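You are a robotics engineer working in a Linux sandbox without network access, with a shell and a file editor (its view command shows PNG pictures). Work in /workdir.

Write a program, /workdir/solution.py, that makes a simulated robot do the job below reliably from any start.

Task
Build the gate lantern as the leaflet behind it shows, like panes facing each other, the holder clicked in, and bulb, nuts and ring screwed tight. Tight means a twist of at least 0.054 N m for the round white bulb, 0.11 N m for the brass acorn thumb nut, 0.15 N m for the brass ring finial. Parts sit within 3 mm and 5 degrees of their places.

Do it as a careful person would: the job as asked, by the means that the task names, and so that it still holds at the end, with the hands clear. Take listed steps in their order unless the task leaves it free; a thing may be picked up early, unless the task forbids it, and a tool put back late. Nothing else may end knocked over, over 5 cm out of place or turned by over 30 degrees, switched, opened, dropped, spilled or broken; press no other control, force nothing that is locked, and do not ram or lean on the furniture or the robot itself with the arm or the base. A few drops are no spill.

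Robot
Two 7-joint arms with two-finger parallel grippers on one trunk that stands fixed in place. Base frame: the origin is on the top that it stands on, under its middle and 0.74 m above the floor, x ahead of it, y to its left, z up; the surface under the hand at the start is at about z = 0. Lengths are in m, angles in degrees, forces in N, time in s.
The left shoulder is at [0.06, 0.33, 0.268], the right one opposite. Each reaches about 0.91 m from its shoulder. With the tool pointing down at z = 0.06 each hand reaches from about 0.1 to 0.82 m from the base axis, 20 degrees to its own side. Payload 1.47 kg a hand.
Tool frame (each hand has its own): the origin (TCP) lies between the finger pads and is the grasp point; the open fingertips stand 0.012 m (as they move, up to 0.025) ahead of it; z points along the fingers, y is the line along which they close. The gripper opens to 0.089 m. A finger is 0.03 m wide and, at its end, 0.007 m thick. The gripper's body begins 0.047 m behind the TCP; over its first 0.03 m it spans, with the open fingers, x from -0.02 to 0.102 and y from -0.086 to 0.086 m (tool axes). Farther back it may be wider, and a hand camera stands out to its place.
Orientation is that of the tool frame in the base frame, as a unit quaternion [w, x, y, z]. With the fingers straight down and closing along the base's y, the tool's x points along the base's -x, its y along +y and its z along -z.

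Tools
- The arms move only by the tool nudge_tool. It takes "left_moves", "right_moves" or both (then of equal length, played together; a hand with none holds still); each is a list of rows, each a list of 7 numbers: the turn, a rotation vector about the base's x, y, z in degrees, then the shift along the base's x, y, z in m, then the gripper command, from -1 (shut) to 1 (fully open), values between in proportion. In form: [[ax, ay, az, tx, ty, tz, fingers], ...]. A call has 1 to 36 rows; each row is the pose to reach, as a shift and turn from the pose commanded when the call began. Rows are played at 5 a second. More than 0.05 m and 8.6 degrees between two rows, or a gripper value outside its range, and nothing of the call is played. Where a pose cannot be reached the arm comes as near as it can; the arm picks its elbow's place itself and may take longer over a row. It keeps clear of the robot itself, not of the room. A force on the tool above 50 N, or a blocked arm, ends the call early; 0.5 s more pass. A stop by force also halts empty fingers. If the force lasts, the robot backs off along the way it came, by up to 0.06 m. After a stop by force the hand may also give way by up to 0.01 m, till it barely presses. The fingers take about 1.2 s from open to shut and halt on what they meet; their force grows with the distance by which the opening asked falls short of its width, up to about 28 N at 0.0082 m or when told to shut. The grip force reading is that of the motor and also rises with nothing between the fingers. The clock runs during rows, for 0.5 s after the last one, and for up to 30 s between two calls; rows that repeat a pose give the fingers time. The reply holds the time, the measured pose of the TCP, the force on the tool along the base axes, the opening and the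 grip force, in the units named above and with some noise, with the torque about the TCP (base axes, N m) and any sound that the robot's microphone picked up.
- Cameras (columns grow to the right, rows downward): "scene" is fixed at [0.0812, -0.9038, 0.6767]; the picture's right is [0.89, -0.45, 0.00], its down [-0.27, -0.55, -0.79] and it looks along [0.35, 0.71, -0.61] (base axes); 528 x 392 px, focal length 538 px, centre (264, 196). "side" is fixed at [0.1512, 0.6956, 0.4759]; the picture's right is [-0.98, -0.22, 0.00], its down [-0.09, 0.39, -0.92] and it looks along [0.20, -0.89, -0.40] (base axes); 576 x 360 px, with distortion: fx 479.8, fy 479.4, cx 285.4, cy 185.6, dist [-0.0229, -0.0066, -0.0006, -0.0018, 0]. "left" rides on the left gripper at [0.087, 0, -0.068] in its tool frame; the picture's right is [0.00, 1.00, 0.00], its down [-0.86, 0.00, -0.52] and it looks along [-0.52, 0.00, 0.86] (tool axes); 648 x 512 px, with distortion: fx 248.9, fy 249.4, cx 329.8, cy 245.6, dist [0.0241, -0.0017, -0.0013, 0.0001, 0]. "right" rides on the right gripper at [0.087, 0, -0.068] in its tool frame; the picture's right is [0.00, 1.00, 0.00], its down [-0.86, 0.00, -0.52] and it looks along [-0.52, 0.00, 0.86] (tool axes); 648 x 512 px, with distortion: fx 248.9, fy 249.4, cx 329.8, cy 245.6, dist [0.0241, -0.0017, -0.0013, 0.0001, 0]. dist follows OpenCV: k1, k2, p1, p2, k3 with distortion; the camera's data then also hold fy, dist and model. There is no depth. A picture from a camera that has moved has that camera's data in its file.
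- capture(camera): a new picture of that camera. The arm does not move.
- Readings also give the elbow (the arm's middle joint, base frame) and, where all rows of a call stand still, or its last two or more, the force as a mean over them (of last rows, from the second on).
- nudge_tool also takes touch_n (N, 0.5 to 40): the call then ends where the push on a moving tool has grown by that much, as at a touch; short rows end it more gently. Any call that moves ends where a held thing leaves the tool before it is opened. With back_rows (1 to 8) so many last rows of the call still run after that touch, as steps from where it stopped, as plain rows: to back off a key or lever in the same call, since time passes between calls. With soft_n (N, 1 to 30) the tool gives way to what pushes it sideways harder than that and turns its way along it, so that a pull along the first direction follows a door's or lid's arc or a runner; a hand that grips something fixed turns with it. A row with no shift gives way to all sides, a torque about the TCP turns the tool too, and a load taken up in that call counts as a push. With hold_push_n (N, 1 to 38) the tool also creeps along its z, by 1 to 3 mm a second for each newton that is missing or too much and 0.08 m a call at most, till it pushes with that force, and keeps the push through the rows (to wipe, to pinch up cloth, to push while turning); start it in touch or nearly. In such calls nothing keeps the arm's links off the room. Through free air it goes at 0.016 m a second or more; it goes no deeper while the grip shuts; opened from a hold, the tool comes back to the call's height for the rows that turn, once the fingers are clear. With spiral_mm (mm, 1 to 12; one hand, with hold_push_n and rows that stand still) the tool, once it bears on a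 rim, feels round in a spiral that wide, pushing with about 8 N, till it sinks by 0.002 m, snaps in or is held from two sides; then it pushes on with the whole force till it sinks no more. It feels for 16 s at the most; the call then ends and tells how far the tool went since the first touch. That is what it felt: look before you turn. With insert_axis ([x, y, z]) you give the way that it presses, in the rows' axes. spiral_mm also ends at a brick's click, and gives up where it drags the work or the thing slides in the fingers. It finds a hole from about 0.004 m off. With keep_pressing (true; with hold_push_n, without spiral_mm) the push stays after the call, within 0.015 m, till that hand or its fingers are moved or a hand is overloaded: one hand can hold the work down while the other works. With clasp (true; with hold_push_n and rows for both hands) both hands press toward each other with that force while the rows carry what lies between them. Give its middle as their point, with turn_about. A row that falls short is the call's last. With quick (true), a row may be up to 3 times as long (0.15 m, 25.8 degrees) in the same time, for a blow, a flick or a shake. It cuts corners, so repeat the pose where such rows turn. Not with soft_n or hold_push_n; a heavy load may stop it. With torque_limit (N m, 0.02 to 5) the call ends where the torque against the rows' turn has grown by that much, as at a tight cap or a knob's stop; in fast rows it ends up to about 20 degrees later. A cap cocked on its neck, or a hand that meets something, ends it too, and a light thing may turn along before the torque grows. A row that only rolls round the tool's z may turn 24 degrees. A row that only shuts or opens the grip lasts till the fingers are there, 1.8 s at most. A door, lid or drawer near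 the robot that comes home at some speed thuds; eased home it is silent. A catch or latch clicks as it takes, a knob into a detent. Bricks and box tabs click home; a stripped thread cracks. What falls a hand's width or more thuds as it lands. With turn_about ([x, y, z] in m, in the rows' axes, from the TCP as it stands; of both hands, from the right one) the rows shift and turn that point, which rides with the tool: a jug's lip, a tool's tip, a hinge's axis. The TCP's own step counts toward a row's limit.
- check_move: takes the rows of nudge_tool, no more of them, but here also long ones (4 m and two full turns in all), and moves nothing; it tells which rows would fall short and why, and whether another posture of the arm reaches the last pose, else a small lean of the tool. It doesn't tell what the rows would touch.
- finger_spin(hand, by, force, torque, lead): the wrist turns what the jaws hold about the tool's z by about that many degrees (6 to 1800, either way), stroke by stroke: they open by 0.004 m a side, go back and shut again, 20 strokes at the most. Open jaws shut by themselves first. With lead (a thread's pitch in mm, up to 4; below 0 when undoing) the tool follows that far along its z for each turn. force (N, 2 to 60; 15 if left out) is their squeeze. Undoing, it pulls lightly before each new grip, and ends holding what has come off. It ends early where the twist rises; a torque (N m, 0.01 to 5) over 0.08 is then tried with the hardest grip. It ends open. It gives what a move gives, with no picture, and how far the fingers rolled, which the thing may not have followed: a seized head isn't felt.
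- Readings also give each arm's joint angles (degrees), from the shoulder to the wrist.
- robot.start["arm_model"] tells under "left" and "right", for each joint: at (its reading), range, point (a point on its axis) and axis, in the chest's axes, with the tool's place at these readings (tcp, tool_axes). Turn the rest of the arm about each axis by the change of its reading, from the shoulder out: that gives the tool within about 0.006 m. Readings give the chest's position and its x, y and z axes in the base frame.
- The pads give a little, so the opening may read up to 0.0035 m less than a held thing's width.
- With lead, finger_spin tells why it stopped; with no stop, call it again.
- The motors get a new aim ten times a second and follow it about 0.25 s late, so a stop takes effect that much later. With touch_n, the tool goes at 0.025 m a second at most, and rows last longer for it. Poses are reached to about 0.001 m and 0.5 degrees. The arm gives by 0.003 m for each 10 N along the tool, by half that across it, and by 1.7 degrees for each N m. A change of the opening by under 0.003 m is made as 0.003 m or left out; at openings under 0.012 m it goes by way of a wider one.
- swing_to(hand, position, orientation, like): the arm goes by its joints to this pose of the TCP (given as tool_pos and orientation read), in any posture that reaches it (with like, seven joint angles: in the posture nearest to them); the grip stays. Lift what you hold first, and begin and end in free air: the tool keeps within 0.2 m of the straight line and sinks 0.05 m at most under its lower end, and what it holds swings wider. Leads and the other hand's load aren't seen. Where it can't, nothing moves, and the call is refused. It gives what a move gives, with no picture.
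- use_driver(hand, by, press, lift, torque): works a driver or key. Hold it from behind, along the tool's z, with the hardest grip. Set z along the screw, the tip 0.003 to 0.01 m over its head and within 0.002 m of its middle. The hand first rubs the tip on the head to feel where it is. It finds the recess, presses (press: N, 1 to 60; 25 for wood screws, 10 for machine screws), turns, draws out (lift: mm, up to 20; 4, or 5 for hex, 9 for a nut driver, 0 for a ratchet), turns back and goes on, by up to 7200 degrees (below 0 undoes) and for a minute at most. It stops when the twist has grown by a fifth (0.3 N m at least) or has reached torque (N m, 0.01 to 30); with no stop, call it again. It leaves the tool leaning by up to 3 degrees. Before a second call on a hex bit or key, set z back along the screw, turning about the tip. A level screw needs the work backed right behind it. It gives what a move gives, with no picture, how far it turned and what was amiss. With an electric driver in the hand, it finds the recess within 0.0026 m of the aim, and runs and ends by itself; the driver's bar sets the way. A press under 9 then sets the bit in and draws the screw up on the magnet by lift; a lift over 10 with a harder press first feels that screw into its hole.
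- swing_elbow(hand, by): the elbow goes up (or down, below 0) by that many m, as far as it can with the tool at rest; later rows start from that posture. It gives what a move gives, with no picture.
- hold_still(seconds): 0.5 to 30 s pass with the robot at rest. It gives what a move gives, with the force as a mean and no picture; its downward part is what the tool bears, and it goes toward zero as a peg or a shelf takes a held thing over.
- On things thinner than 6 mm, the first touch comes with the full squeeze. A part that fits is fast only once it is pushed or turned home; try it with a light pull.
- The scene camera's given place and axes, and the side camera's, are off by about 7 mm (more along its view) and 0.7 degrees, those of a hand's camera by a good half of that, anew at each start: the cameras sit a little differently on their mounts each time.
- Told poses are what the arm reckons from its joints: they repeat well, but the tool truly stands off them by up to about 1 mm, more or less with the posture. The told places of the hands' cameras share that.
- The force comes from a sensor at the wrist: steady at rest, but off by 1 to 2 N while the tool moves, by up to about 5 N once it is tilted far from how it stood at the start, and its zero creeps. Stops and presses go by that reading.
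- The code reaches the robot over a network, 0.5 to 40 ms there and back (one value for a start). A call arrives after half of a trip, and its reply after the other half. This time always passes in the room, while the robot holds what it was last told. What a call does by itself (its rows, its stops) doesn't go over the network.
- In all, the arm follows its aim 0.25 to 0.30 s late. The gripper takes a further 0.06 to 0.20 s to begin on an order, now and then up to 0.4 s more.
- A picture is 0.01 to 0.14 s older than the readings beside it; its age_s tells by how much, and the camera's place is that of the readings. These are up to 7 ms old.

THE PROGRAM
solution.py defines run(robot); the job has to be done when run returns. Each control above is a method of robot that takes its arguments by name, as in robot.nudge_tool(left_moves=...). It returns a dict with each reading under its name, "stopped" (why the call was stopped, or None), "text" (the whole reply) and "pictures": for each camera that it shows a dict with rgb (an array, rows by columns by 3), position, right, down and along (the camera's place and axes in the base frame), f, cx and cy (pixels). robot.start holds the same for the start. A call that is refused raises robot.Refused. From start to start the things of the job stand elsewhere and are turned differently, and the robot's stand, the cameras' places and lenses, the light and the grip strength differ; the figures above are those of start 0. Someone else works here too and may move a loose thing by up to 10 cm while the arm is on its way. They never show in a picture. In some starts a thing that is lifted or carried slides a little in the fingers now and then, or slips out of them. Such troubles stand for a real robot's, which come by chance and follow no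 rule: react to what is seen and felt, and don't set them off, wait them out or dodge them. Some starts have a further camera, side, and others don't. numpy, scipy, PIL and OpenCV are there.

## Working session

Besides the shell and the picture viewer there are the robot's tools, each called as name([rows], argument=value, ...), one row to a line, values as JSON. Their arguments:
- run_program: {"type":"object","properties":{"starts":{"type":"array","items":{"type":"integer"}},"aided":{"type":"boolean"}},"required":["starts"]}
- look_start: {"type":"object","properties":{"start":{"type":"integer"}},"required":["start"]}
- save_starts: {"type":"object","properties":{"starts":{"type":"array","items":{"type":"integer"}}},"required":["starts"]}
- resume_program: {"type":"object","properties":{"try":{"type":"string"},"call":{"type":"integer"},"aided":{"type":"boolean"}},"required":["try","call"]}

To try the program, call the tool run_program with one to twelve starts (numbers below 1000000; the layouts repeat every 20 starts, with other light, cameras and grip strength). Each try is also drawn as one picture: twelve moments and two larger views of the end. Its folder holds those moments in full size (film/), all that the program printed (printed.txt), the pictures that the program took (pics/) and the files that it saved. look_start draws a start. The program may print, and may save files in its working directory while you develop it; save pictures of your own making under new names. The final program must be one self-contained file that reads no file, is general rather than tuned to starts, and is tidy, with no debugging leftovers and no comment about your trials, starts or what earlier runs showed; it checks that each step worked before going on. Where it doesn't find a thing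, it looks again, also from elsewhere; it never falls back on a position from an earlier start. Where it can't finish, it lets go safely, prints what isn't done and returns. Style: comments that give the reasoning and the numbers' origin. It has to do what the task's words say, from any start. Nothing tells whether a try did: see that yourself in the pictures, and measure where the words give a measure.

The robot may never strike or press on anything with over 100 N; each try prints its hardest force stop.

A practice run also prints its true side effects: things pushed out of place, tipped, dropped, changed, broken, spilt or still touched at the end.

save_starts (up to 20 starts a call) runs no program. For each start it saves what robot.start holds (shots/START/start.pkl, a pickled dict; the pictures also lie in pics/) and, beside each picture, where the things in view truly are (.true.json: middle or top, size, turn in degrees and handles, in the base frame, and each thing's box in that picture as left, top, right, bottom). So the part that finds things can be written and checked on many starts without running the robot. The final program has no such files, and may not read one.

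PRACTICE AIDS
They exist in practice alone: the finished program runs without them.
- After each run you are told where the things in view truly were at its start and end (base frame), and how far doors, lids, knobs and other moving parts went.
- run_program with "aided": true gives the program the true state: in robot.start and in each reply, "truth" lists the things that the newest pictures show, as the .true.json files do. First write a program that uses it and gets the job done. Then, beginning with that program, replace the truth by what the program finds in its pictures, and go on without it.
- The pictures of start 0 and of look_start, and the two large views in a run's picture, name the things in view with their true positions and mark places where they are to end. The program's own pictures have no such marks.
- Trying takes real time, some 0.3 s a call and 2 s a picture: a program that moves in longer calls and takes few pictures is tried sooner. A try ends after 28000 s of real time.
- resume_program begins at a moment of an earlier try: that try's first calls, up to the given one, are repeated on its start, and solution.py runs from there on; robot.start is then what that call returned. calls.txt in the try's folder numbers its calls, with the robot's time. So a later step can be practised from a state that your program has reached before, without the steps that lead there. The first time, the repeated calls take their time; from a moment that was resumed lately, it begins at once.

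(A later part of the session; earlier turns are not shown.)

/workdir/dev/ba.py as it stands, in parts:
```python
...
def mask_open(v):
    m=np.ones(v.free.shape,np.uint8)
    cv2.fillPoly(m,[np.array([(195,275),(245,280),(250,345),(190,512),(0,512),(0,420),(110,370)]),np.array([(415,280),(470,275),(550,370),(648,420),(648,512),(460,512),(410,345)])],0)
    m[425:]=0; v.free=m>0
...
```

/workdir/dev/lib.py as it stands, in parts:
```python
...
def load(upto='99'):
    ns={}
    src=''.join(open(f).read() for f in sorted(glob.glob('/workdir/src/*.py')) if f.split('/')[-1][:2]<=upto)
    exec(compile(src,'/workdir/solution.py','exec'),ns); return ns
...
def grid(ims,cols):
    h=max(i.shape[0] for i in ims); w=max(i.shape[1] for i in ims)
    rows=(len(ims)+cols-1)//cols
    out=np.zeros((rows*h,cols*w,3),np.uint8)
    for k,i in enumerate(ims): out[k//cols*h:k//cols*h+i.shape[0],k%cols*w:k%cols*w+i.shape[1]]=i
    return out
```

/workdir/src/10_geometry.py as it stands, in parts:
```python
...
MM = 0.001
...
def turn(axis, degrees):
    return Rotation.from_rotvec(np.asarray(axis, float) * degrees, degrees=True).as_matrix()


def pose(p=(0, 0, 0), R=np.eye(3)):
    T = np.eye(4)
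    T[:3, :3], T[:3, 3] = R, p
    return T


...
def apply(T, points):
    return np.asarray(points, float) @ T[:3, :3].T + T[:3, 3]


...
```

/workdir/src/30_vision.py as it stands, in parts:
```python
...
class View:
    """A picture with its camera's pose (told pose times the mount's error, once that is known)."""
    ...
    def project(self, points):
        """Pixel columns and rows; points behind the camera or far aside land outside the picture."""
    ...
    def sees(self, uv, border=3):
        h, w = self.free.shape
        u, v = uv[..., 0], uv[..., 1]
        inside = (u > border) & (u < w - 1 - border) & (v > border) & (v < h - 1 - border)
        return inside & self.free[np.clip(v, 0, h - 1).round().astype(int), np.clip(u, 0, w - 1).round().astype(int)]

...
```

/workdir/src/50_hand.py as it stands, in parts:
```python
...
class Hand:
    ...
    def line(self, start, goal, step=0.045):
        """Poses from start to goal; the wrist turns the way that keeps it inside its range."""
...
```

```bash
cd /workdir/dev && cat > t7.py <<'E'
from ba import *
import sys
s=int(sys.argv[1]); idx=[int(a) for a in sys.argv[2:]]
d=pickle.load(open(f'sv/{s}.pkl','rb'))
ims=[d['shots'][i]['pic']['rgb'][...,::-1].copy() for i in idx]
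cv2.imwrite('../v/a.png',grid(ims,3))
E
python t7.py 6 0 2 4 11 12 14; python -c "
import pickle
d=pickle.load(open('ex0.pkl','rb'))
print([(i,s['tag']) for i,s in enumerate(d)])
d=pickle.load(open('ex1.pkl','rb'))
print([(i,s['tag'],s.get('w')) for i,s in enumerate(d)])
"; cat ../shots/6/pics/000_scene.true.json | head -60
```

```text
[(0, 'base'), (1, 'base'), (2, 'base'), (3, 'base'), (4, 'base'), (5, 'base'), (6, 'base'), (7, 'base'), (8, 'base'), (9, 'base'), (10, 'frame'), (11, 'frame'), (12, 'frame'), (13, 'roof'), (14, 'roof'), (15, 'ring'), (16, 'ring'), (17, 'disc'), (18, 'nut'), (19, 'nut'), (20, 'base'), (21, 'base'), (22, 'base'), (23, 'base'), (24, 'base'), (25, 'refl'), (26, 'refl'), (27, 'holder'), (28, 'bulb'), (29, 'post'), (30, 'post'), (31, 'post'), (32, 'pane'), (33, 'pane'), (34, 'pane'), (35, 'side'), (36, 'side')]
[(0, 'fingers', 0.0888), (1, 'fingers', 0.07), (2, 'fingers', 0.05), (3, 'fingers', 0.03), (4, 'fingers', 0.0181), (5, 'fingers', 0.0), (6, 'gripper', 0.0888), (7, 'gripper', 0.0888), (8, 'gripper', 0.0888), (9, 'gripper', 0.0888), (10, 'gripper', 0.0888), (11, 'gripper', 0.0888), (12, 'roof_pre', 0.0461), (13, 'roof_grip', 0.0), (14, 'roof_held', 0.0), (15, 'roof_side', 0.0888), (16, 'roof_under', 0.0888), (17, 'nut_pre', 0.0364), (18, 'nut_grip', 0.0168), (19, 'nut_held', 0.0168), (20, 'nut_side', 0.0888), (21, 'nut_under', 0.0888), (22, 'holder_pre', 0.0461), (23, 'holder_grip', 0.0), (24, 'holder_held', 0.0), (25, 'holder_side', 0.0888), (26, 'holder_under', 0.0888), (27, 'bulb_pre', 0.0616), (28, 'bulb_grip', 0.0), (29, 'bulb_held', 0.0), (30, 'bulb_side', 0.0888), (31, 'bulb_under', 0.0888)]
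{"time_s": 0.0, "things": [{"name": "silver cone reflector", "centre": [0.347, 0.015, 0.032], "size": [0.059, 0.059, 0.04], "yaw": 178.0, "tilt": 0, "foot_top_z": [0.012, 0.052], "box": [230, 172, 259, 202]}, {"name": "grooved corner post", "centre": [0.255, 0.105, 0.06], "size": [0.018, 0.018, 0.095], "yaw": -90.0, "tilt": 0, "foot_top_z": [0.012, 0.107], "box": [171, 188, 190, 219]}, {"name": "amber pane", "centre": [0.255, 0.195, 0.056], "size": [0.079, 0.003, 0.088], "yaw": -90.0, "tilt": 0, "foot_top_z": [0.012, 0.1], "box": [114, 173, 161, 206]}, {"name": "grooved corner post", "centre": [0.325, 0.105, 0.06], "size": [0.018, 0.018, 0.095], "yaw": -90.0, "tilt": 0, "foot_top_z": [0.012, 0.107], "box": [187, 156, 204, 189]}, {"name": "opal pane", "centre": [0.325, 0.195, 0.056], "size": [0.079, 0.003, 0.088], "yaw": -90.0, "tilt": 0, "foot_top_z": [0.012, 0.1], "box": [130, 142, 176, 176]}, {"name": "grooved corner post", "centre": [0.395, 0.105, 0.06], "size": [0.018, 0.018, 0.095], "yaw": -90.0, "tilt": 0, "foot_top_z": [0.012, 0.107], "box": [202, 126, 217, 159]}, {"name": "amber pane", "centre": [0.395, 0.195, 0.056], "size": [0.079, 0.003, 0.088], "yaw": -90.0, "tilt": 0, "foot_top_z": [0.012, 0.1], "box": [146, 112, 190, 147]}, {"name": "grooved corner post", "centre": [0.465, 0.105, 0.06], "size": [0.018, 0.018, 0.095], "yaw": -90.0, "tilt": 0, "foot_top_z": [0.012, 0.107], "box": [216, 97, 230, 132]}, {"name": "opal pane", "centre": [0.465, 0.195, 0.056], "size": [0.079, 0.003, 0.088], "yaw": -90.0, "tilt": 0, "foot_top_z": [0.012, 0.1], "box": [161, 84, 203, 120]}, {"name": "square top frame", "centre": [0.345, -0.27, 0.031], "size": [0.118, 0.118, 0.006], "yaw": -90.0, "tilt": 0, "foot_top_z": [0.028, 0.034], "box": [345, 196, 422, 272]}, {"name": "copper lantern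 roof", "centre": [0.47, -0.27, 0.047], "size": [0.1, 0.1, 0.069], "yaw": -90.0, "tilt": 0, "foot_top_z": [0.012, 0.081], "box": [371, 154, 427, 206]}, {"name": "black rain disc", "centre": [0.34, -0.395, 0.027], "size": [0.048, 0.048, 0.01], "yaw": -90.0, "tilt": 0, "foot_top_z": [0.022, 0.032], "box": [434, 246, 461, 271]}, {"name": "ivory lamp holder", "centre": [0.241, 0.013, 0.025], "size": [0.026, 0.026, 0.045], "yaw": 148.0, "tilt": 90, "foot_top_z": [0.008, 0.042], "box": [213, 220, 237, 247]}, {"name": "round white bulb", "centre": [0.408, -0.013, 0.028], "size": [0.041, 0.041, 0.074], "yaw": -133.0, "tilt": 73, "foot_top_z": [-0.01, 0.066], "box": [254, 148, 284, 178]}, {"name": "brass acorn thumb nut", "centre": [0.245, -0.23, 0.021], "size": [0.017, 0.017, 0.017], "yaw": -90.0, "tilt": 0, "foot_top_z": [0.012, 0.029], "box": [342, 271, 352, 281]}, {"name": "brass acorn thumb nut", "centre": [0.245, -0.285, 0.021], "size": [0.017, 0.017, 0.017], "yaw": -90.0, "tilt": 0, "foot_top_z": [0.012, 0.029], "box": [371, 281, 381, 291]}]}
```

View /workdir/v/a.png

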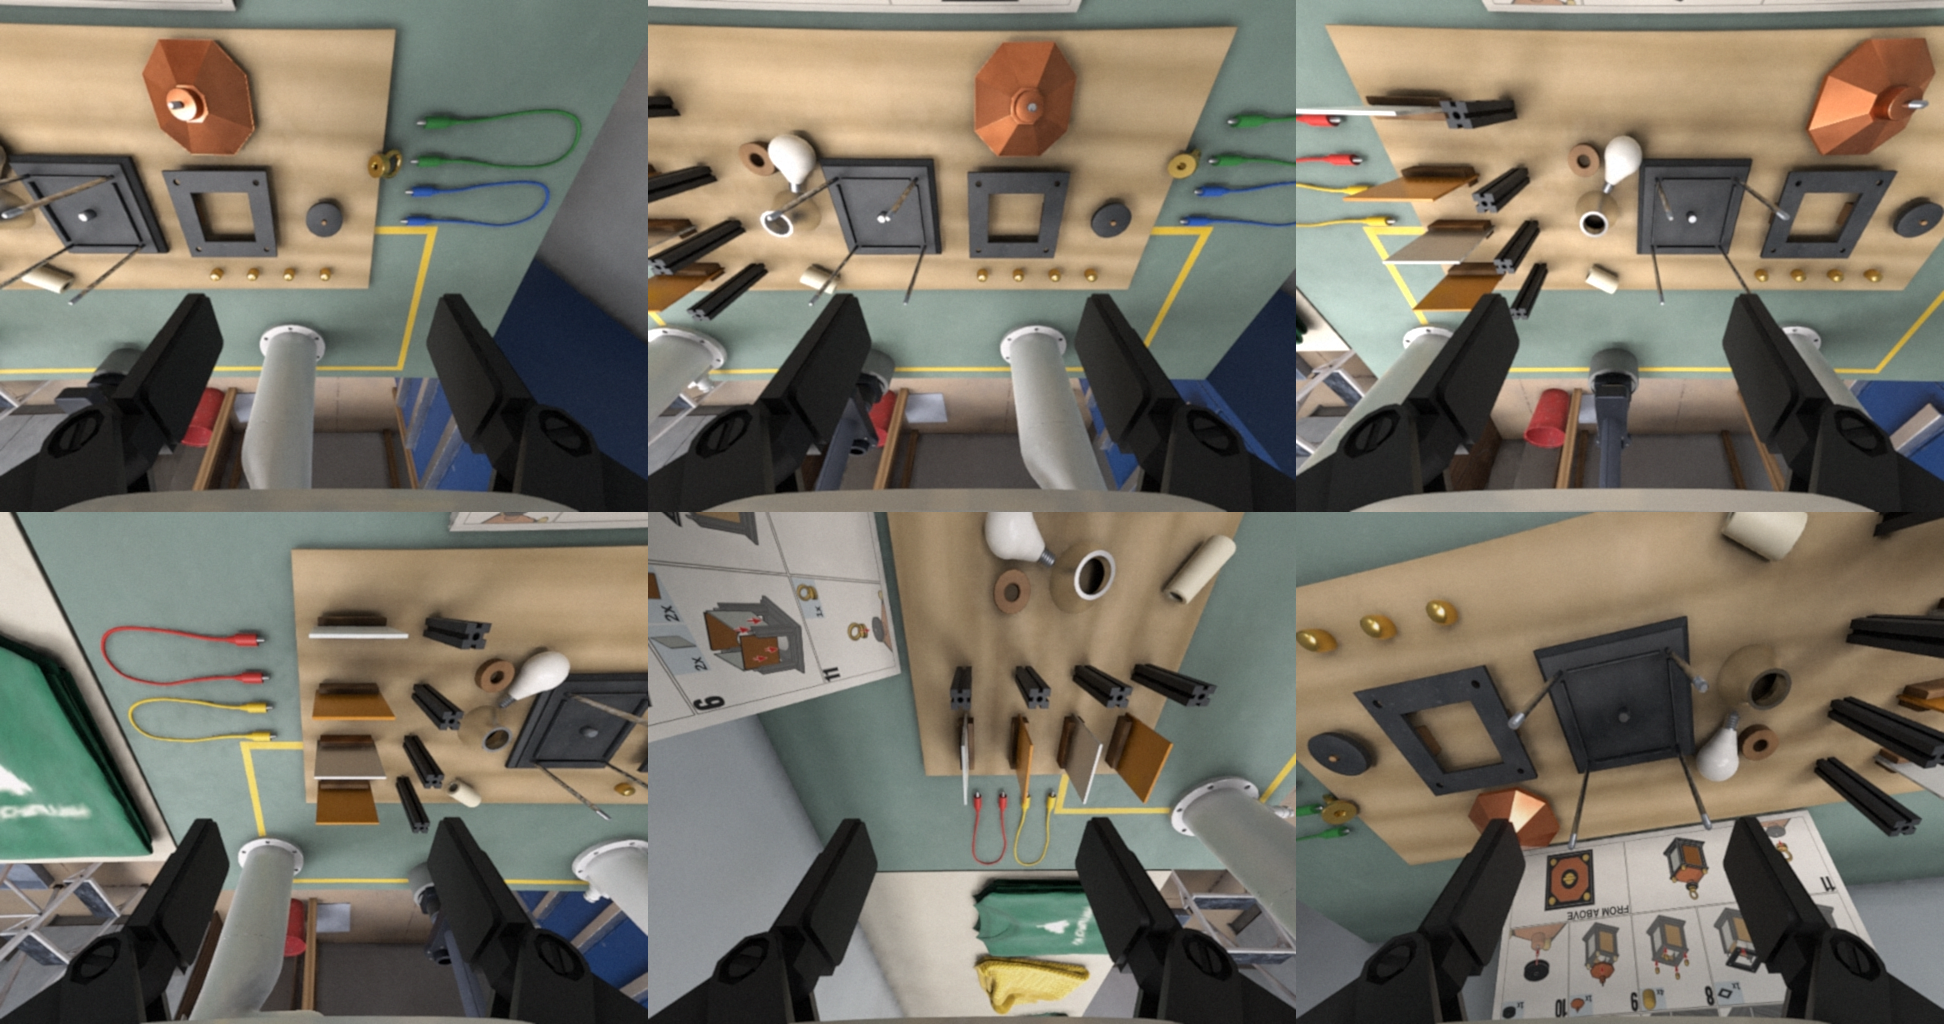

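```bash
cd /workdir/dev && cat > t8.py <<'E'
from ba import *
import matplotlib
E
python -c "import matplotlib" ; cat > t8.py <<'E'
from ba import *
names={'silver cone reflector':'refl','grooved corner post':'post','amber pane':'amber','opal pane':'opal','square top frame':'frame','copper lantern roof':'roof','black rain disc':'disc','ivory lamp holder':'holder','round white bulb':'bulb','brass acorn thumb nut':'nut'}
rng=np.random.default_rng(0)
def inner(k):
    n=60;a=rng.uniform(0,6.28,n);u=np.sqrt(rng.uniform(0,1,n))
    cyl=lambda r,z0,z1:np.c_[r*u*np.cos(a),r*u*np.sin(a),rng.uniform(z0,z1,n)]*MM
    return dict(refl=cyl(22,2,8),post=cyl(5,10,85),amber=np.c_[rng.uniform(-35,35,n),0*a,rng.uniform(30,85,n)]*MM,opal=np.c_[rng.uniform(-35,35,n),0*a,rng.uniform(30,85,n)]*MM,
      frame=np.c_[rng.uniform(-40,40,n),46*np.sign(a-3.14),0*a+3]*MM,roof=cyl(42,9,10),disc=cyl(20,4,5),holder=cyl(8,15,30),bulb=cyl(13,45,62),nut=cyl(5,4,11))[k]
S={}
for s in (0,6,7,8,9,11,14,16,17):
    d=pickle.load(open(f'sv/{s}.pkl','rb')); b=d['base']
    G=np.stack(np.meshgrid(np.arange(-0.12,0.17,0.01)+b[0],np.arange(-0.33,0.33,0.01)+b[1],[0.012]),-1).reshape(-1,3)
    out=[]
    for sh in d['shots']:
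        v=View(sh['pic']); mask_open(v)
        def col(P):
            uv=v.project(P); ok=v.sees(uv)&(np.linalg.norm(P-v.eye,axis=1)<0.42); uv=uv[ok].round().astype(int); return v.smooth[uv[:,1],uv[:,0]]
        c=col(G)
        if len(c)<100: continue
        ref=np.median(c,0); out.append(ref.round().astype(int).tolist())
        S.setdefault('board',[]).append(c/ref)
        S.setdefault('table',[]).append(col(np.c_[np.full(40,b[0]-0.18),b[1]+np.linspace(-.3,.3,40),np.zeros(40)])/ref)
        for t in d['truth']:
            if t['tilt']>5: continue
            k=names[t['name']]; T=pose([*t['centre'][:2],t['foot_top_z'][0]],turn(Z,t['yaw']))
            S.setdefault(k,[]).append(col(apply(T,inner(k)))/ref)
    print(s,out[0:9:2],out[-8::2])
ims=[]
for k,v in S.items():
    c=np.concatenate(v)+0.03; L=np.log(c); lum=L[:,1]; rg=L[:,0]-L[:,1]; bg=L[:,2]-L[:,1]
    print(k.ljust(7),'lum',np.percentile(lum,[3,15,50,85,97]).round(2),'rg',np.percentile(rg,[3,15,50,85,97]).round(2),'bg',np.percentile(bg,[3,15,50,85,97]).round(2))
    two=[]
    for xx,yy,rx,ry in ((rg,bg,(-.6,.7),(-1.3,.7)),(lum,bg,(-2.2,.9),(-1.3,.7))):
        H=np.histogram2d(yy,xx,150,[ry,rx])[0][::-1]; im=cv2.applyColorMap((255*np.sqrt(H/H.max())).astype(np.uint8),cv2.COLORMAP_INFERNO); im=cv2.resize(im,(300,300),interpolation=0)
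        cv2.line(im,(int(-rx[0]/(rx[1]-rx[0])*300),0),(int(-rx[0]/(rx[1]-rx[0])*300),300),(90,90,90)); cv2.line(im,(0,105),(300,105),(90,90,90)); cv2.putText(im,k,(5,20),0,.7,(255,255,255)); two.append(im)
    ims.append(np.hstack(two))
cv2.imwrite('../v/a.png',grid(ims,3))
E
python t8.py
```

```text
0 [[184, 166, 135], [172, 154, 123], [166, 151, 119], [165, 151, 118], [173, 157, 123]] [[168, 142, 111], [143, 128, 104], [129, 113, 90], [132, 116, 94]]
6 [[176, 150, 118], [167, 140, 111], [173, 147, 112], [173, 144, 112], [175, 147, 113]] [[155, 130, 100], [133, 114, 88], [127, 106, 81], [136, 113, 88]]
7 [[214, 190, 152], [169, 149, 121], [175, 152, 123], [156, 131, 106], [177, 154, 120]] [[171, 149, 119], [154, 136, 108], [145, 125, 97], [136, 115, 91]]
8 [[180, 157, 125], [158, 136, 108], [141, 121, 94], [143, 117, 90], [164, 138, 105]] [[147, 129, 101], [157, 138, 109], [136, 118, 92], [130, 110, 86]]
9 [[153, 136, 108], [149, 132, 110], [147, 131, 103], [138, 119, 96], [152, 135, 105]] [[147, 122, 93], [130, 113, 87], [134, 116, 90], [123, 104, 80]]
11 [[176, 155, 125], [147, 128, 106], [149, 131, 103], [131, 111, 89], [144, 126, 98]] [[141, 115, 83], [147, 125, 96], [130, 109, 83], [125, 104, 79]]
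14 [[215, 185, 141], [160, 137, 107], [176, 150, 116], [167, 136, 104], [165, 140, 104]] [[176, 154, 116], [166, 146, 110], [149, 128, 95], [144, 121, 90]]
16 [[178, 155, 124], [149, 126, 104], [157, 136, 106], [162, 138, 106], [147, 127, 97]] [[165, 141, 104], [160, 139, 105], [148, 128, 95], [143, 124, 93]]
17 [[158, 135, 104], [150, 126, 97], [155, 132, 101], [144, 121, 91], [160, 136, 102]] [[147, 115, 87], [143, 120, 89], [117, 96, 71], [129, 106, 79]]
board   lum [-1.27 -0.69  0.03  0.27  0.42] rg [-0.19 -0.15 -0.02  0.01  0.31] bg [-0.2  -0.03  0.01  0.25  0.29]
table   lum [-0.14  0.    0.16  0.28  0.36] rg [-0.32 -0.3  -0.27 -0.25 -0.23] bg [0.17 0.18 0.19 0.21 0.23]
refl    lum [-1.94 -0.45 -0.07  0.15  0.63] rg [-0.16 -0.09 -0.    0.02  0.05] bg [-0.09 -0.05 -0.02  0.18  0.26]
post    lum [-2.63 -2.13 -1.34 -1.06 -0.45] rg [-0.17 -0.13 -0.08 -0.02  0.05] bg [-0.06  0.05  0.14  0.21  0.28]
amber   lum [-0.89 -0.53 -0.32 -0.04  0.26] rg [-0.09  0.12  0.23  0.3   0.33] bg [-0.92 -0.74 -0.52 -0.18  0.13]
opal    lum [-1.05 -0.17  0.07  0.39  0.62] rg [-0.21 -0.16 -0.11 -0.01  0.04] bg [0.01 0.05 0.16 0.23 0.26]
frame   lum [-0.96 -0.79 -0.62 -0.38 -0.24] rg [-0.22 -0.2  -0.18 -0.16 -0.14] bg [0.23 0.25 0.28 0.3  0.31]
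roof    lum [-0.98 -0.72 -0.46  0.09  0.52] rg [-0.09  0.28  0.34  0.39  0.6 ] bg [-0.44 -0.22 -0.16 -0.1   0.13]
disc    lum [-1.11 -0.82 -0.69 -0.48 -0.31] rg [-0.23 -0.2  -0.17 -0.14 -0.  ] bg [0.04 0.22 0.27 0.3  0.32]
holder  lum [-0.56 -0.29 -0.09  0.49  0.68] rg [-0.14 -0.11 -0.05  0.    0.03] bg [-0.07 -0.04  0.02  0.16  0.22]
bulb    lum [0.11 0.34 0.54 0.68 0.76] rg [-0.18 -0.15 -0.13 -0.11 -0.09] bg [0.17 0.21 0.23 0.25 0.28]
nut     lum [-0.4  -0.26 -0.07  0.45  0.65] rg [-0.13 -0.06  0.04  0.17  0.2 ] bg [-0.74 -0.66 -0.35 -0.06  0.13]Traceback (most recent call last):
  File "<string>", line 1, in <module>
    import matplotlib
ModuleNotFoundError: No module named 'matplotlib'
```

View /workdir/v/a.png

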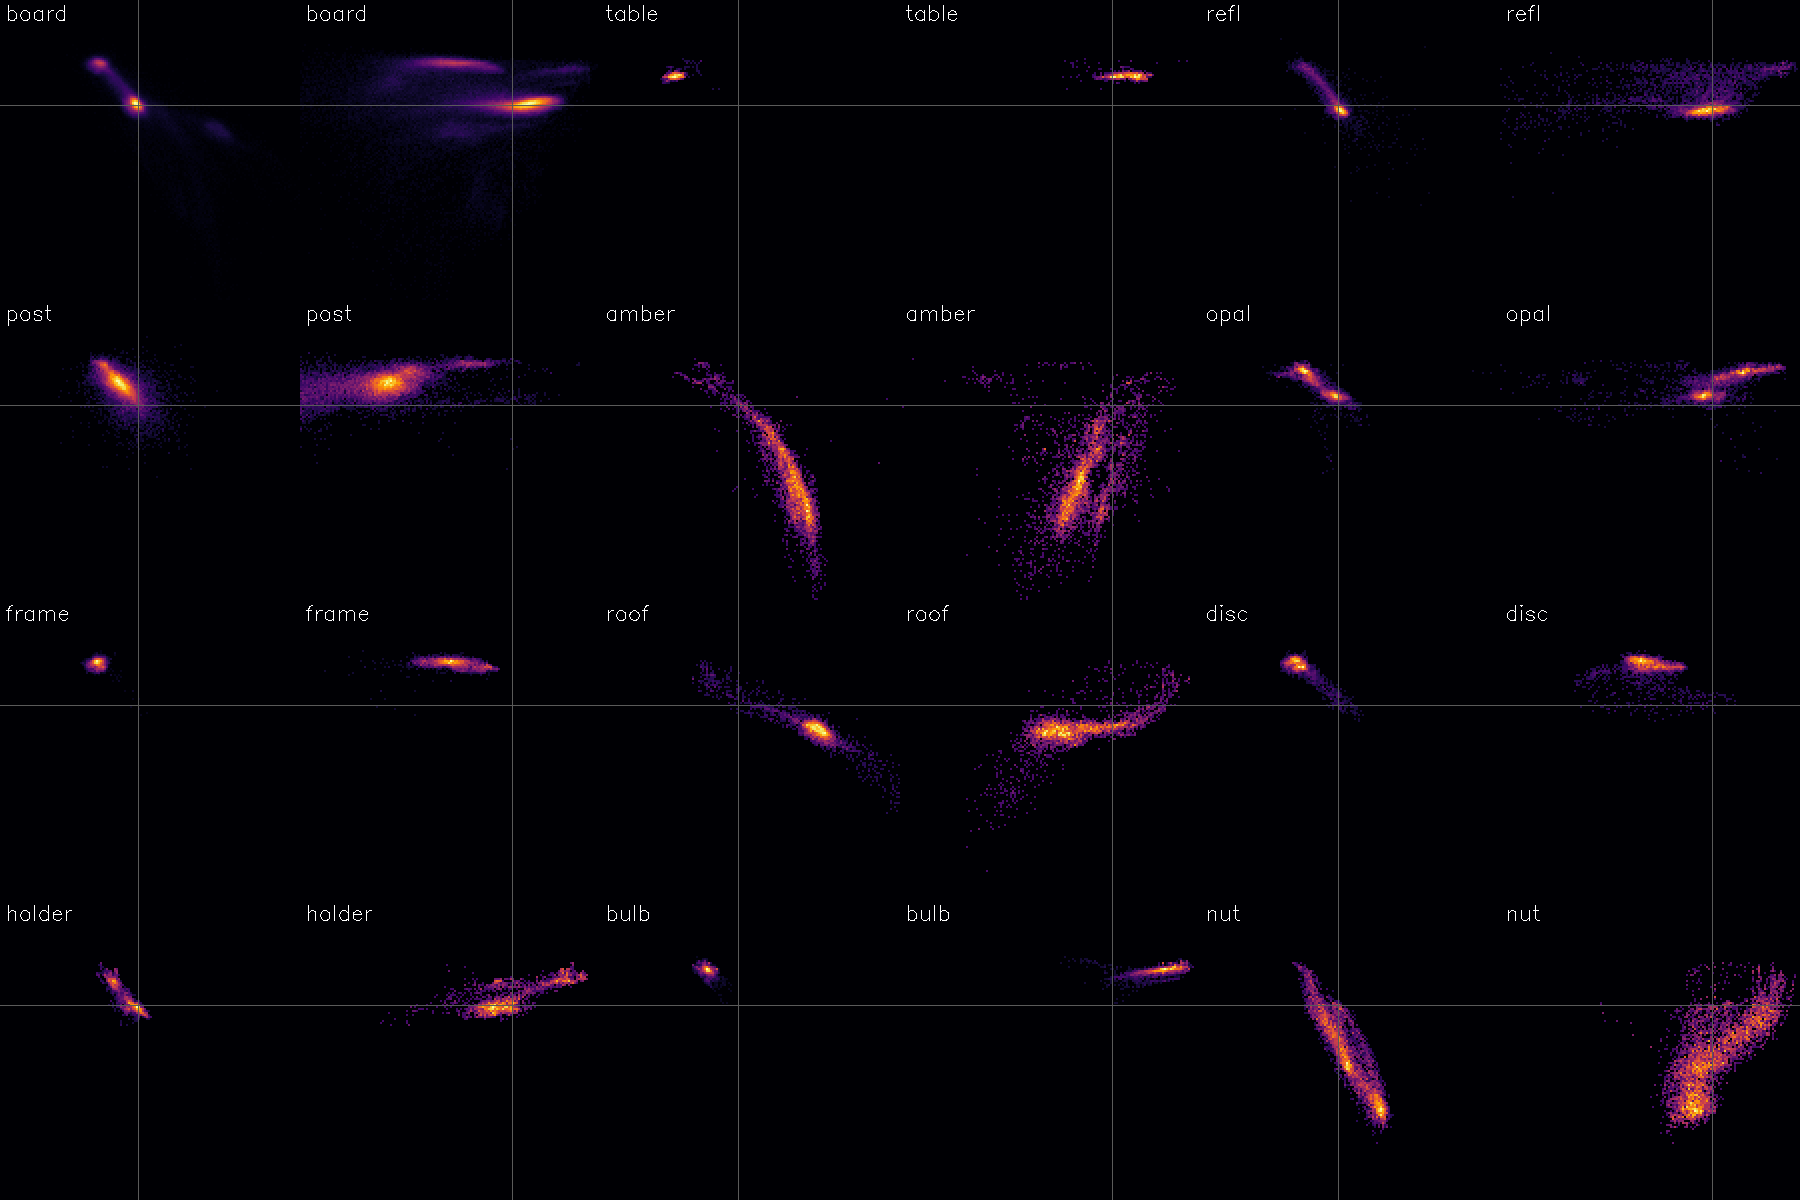

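```bash
cd /workdir && python - <<'E'
import json,glob,collections
z=collections.defaultdict(set)
for f in glob.glob('shots/*/pics/000_scene.true.json'):
    for t in json.load(open(f))['things']:
        z[t['name']].add((t['foot_top_z'][0],t['tilt']))
for k,v in z.items(): print(k,sorted(v))
E
cd dev && cat > t9.py <<'E'
from ba import *
d=pickle.load(open('ex0.pkl','rb'))
def cr(i,x0,y0,w,h,s): 
    im=d[i]['pic']['rgb'][y0:y0+h,x0:x0+w,::-1]; return cv2.resize(np.clip(255*(im/255)**0.7,0,255).astype(np.uint8),None,fx=s,fy=s,interpolation=cv2.INTER_CUBIC)
ims=[cr(i,150,20,360,300,1.75) for i in (4,8,13,15,17,18,25,27,28)]
cv2.imwrite('../v/a.png',grid(ims,3))
E
python t9.py
```

```text
silver cone reflector [(0.012, 0)]
grooved corner post [(0.012, 0)]
amber pane [(0.012, 0)]
opal pane [(0.012, 0)]
square top frame [(0.028, 0)]
copper lantern roof [(0.012, 0)]
black rain disc [(0.022, 0)]
ivory lamp holder [(0.008, 90), (0.01, 90), (0.012, 0), (0.012, 90)]
round white bulb [(-0.01, 73), (-0.007, 73), (-0.004, 73), (0.012, 0)]
brass acorn thumb nut [(0.012, 0)]
```

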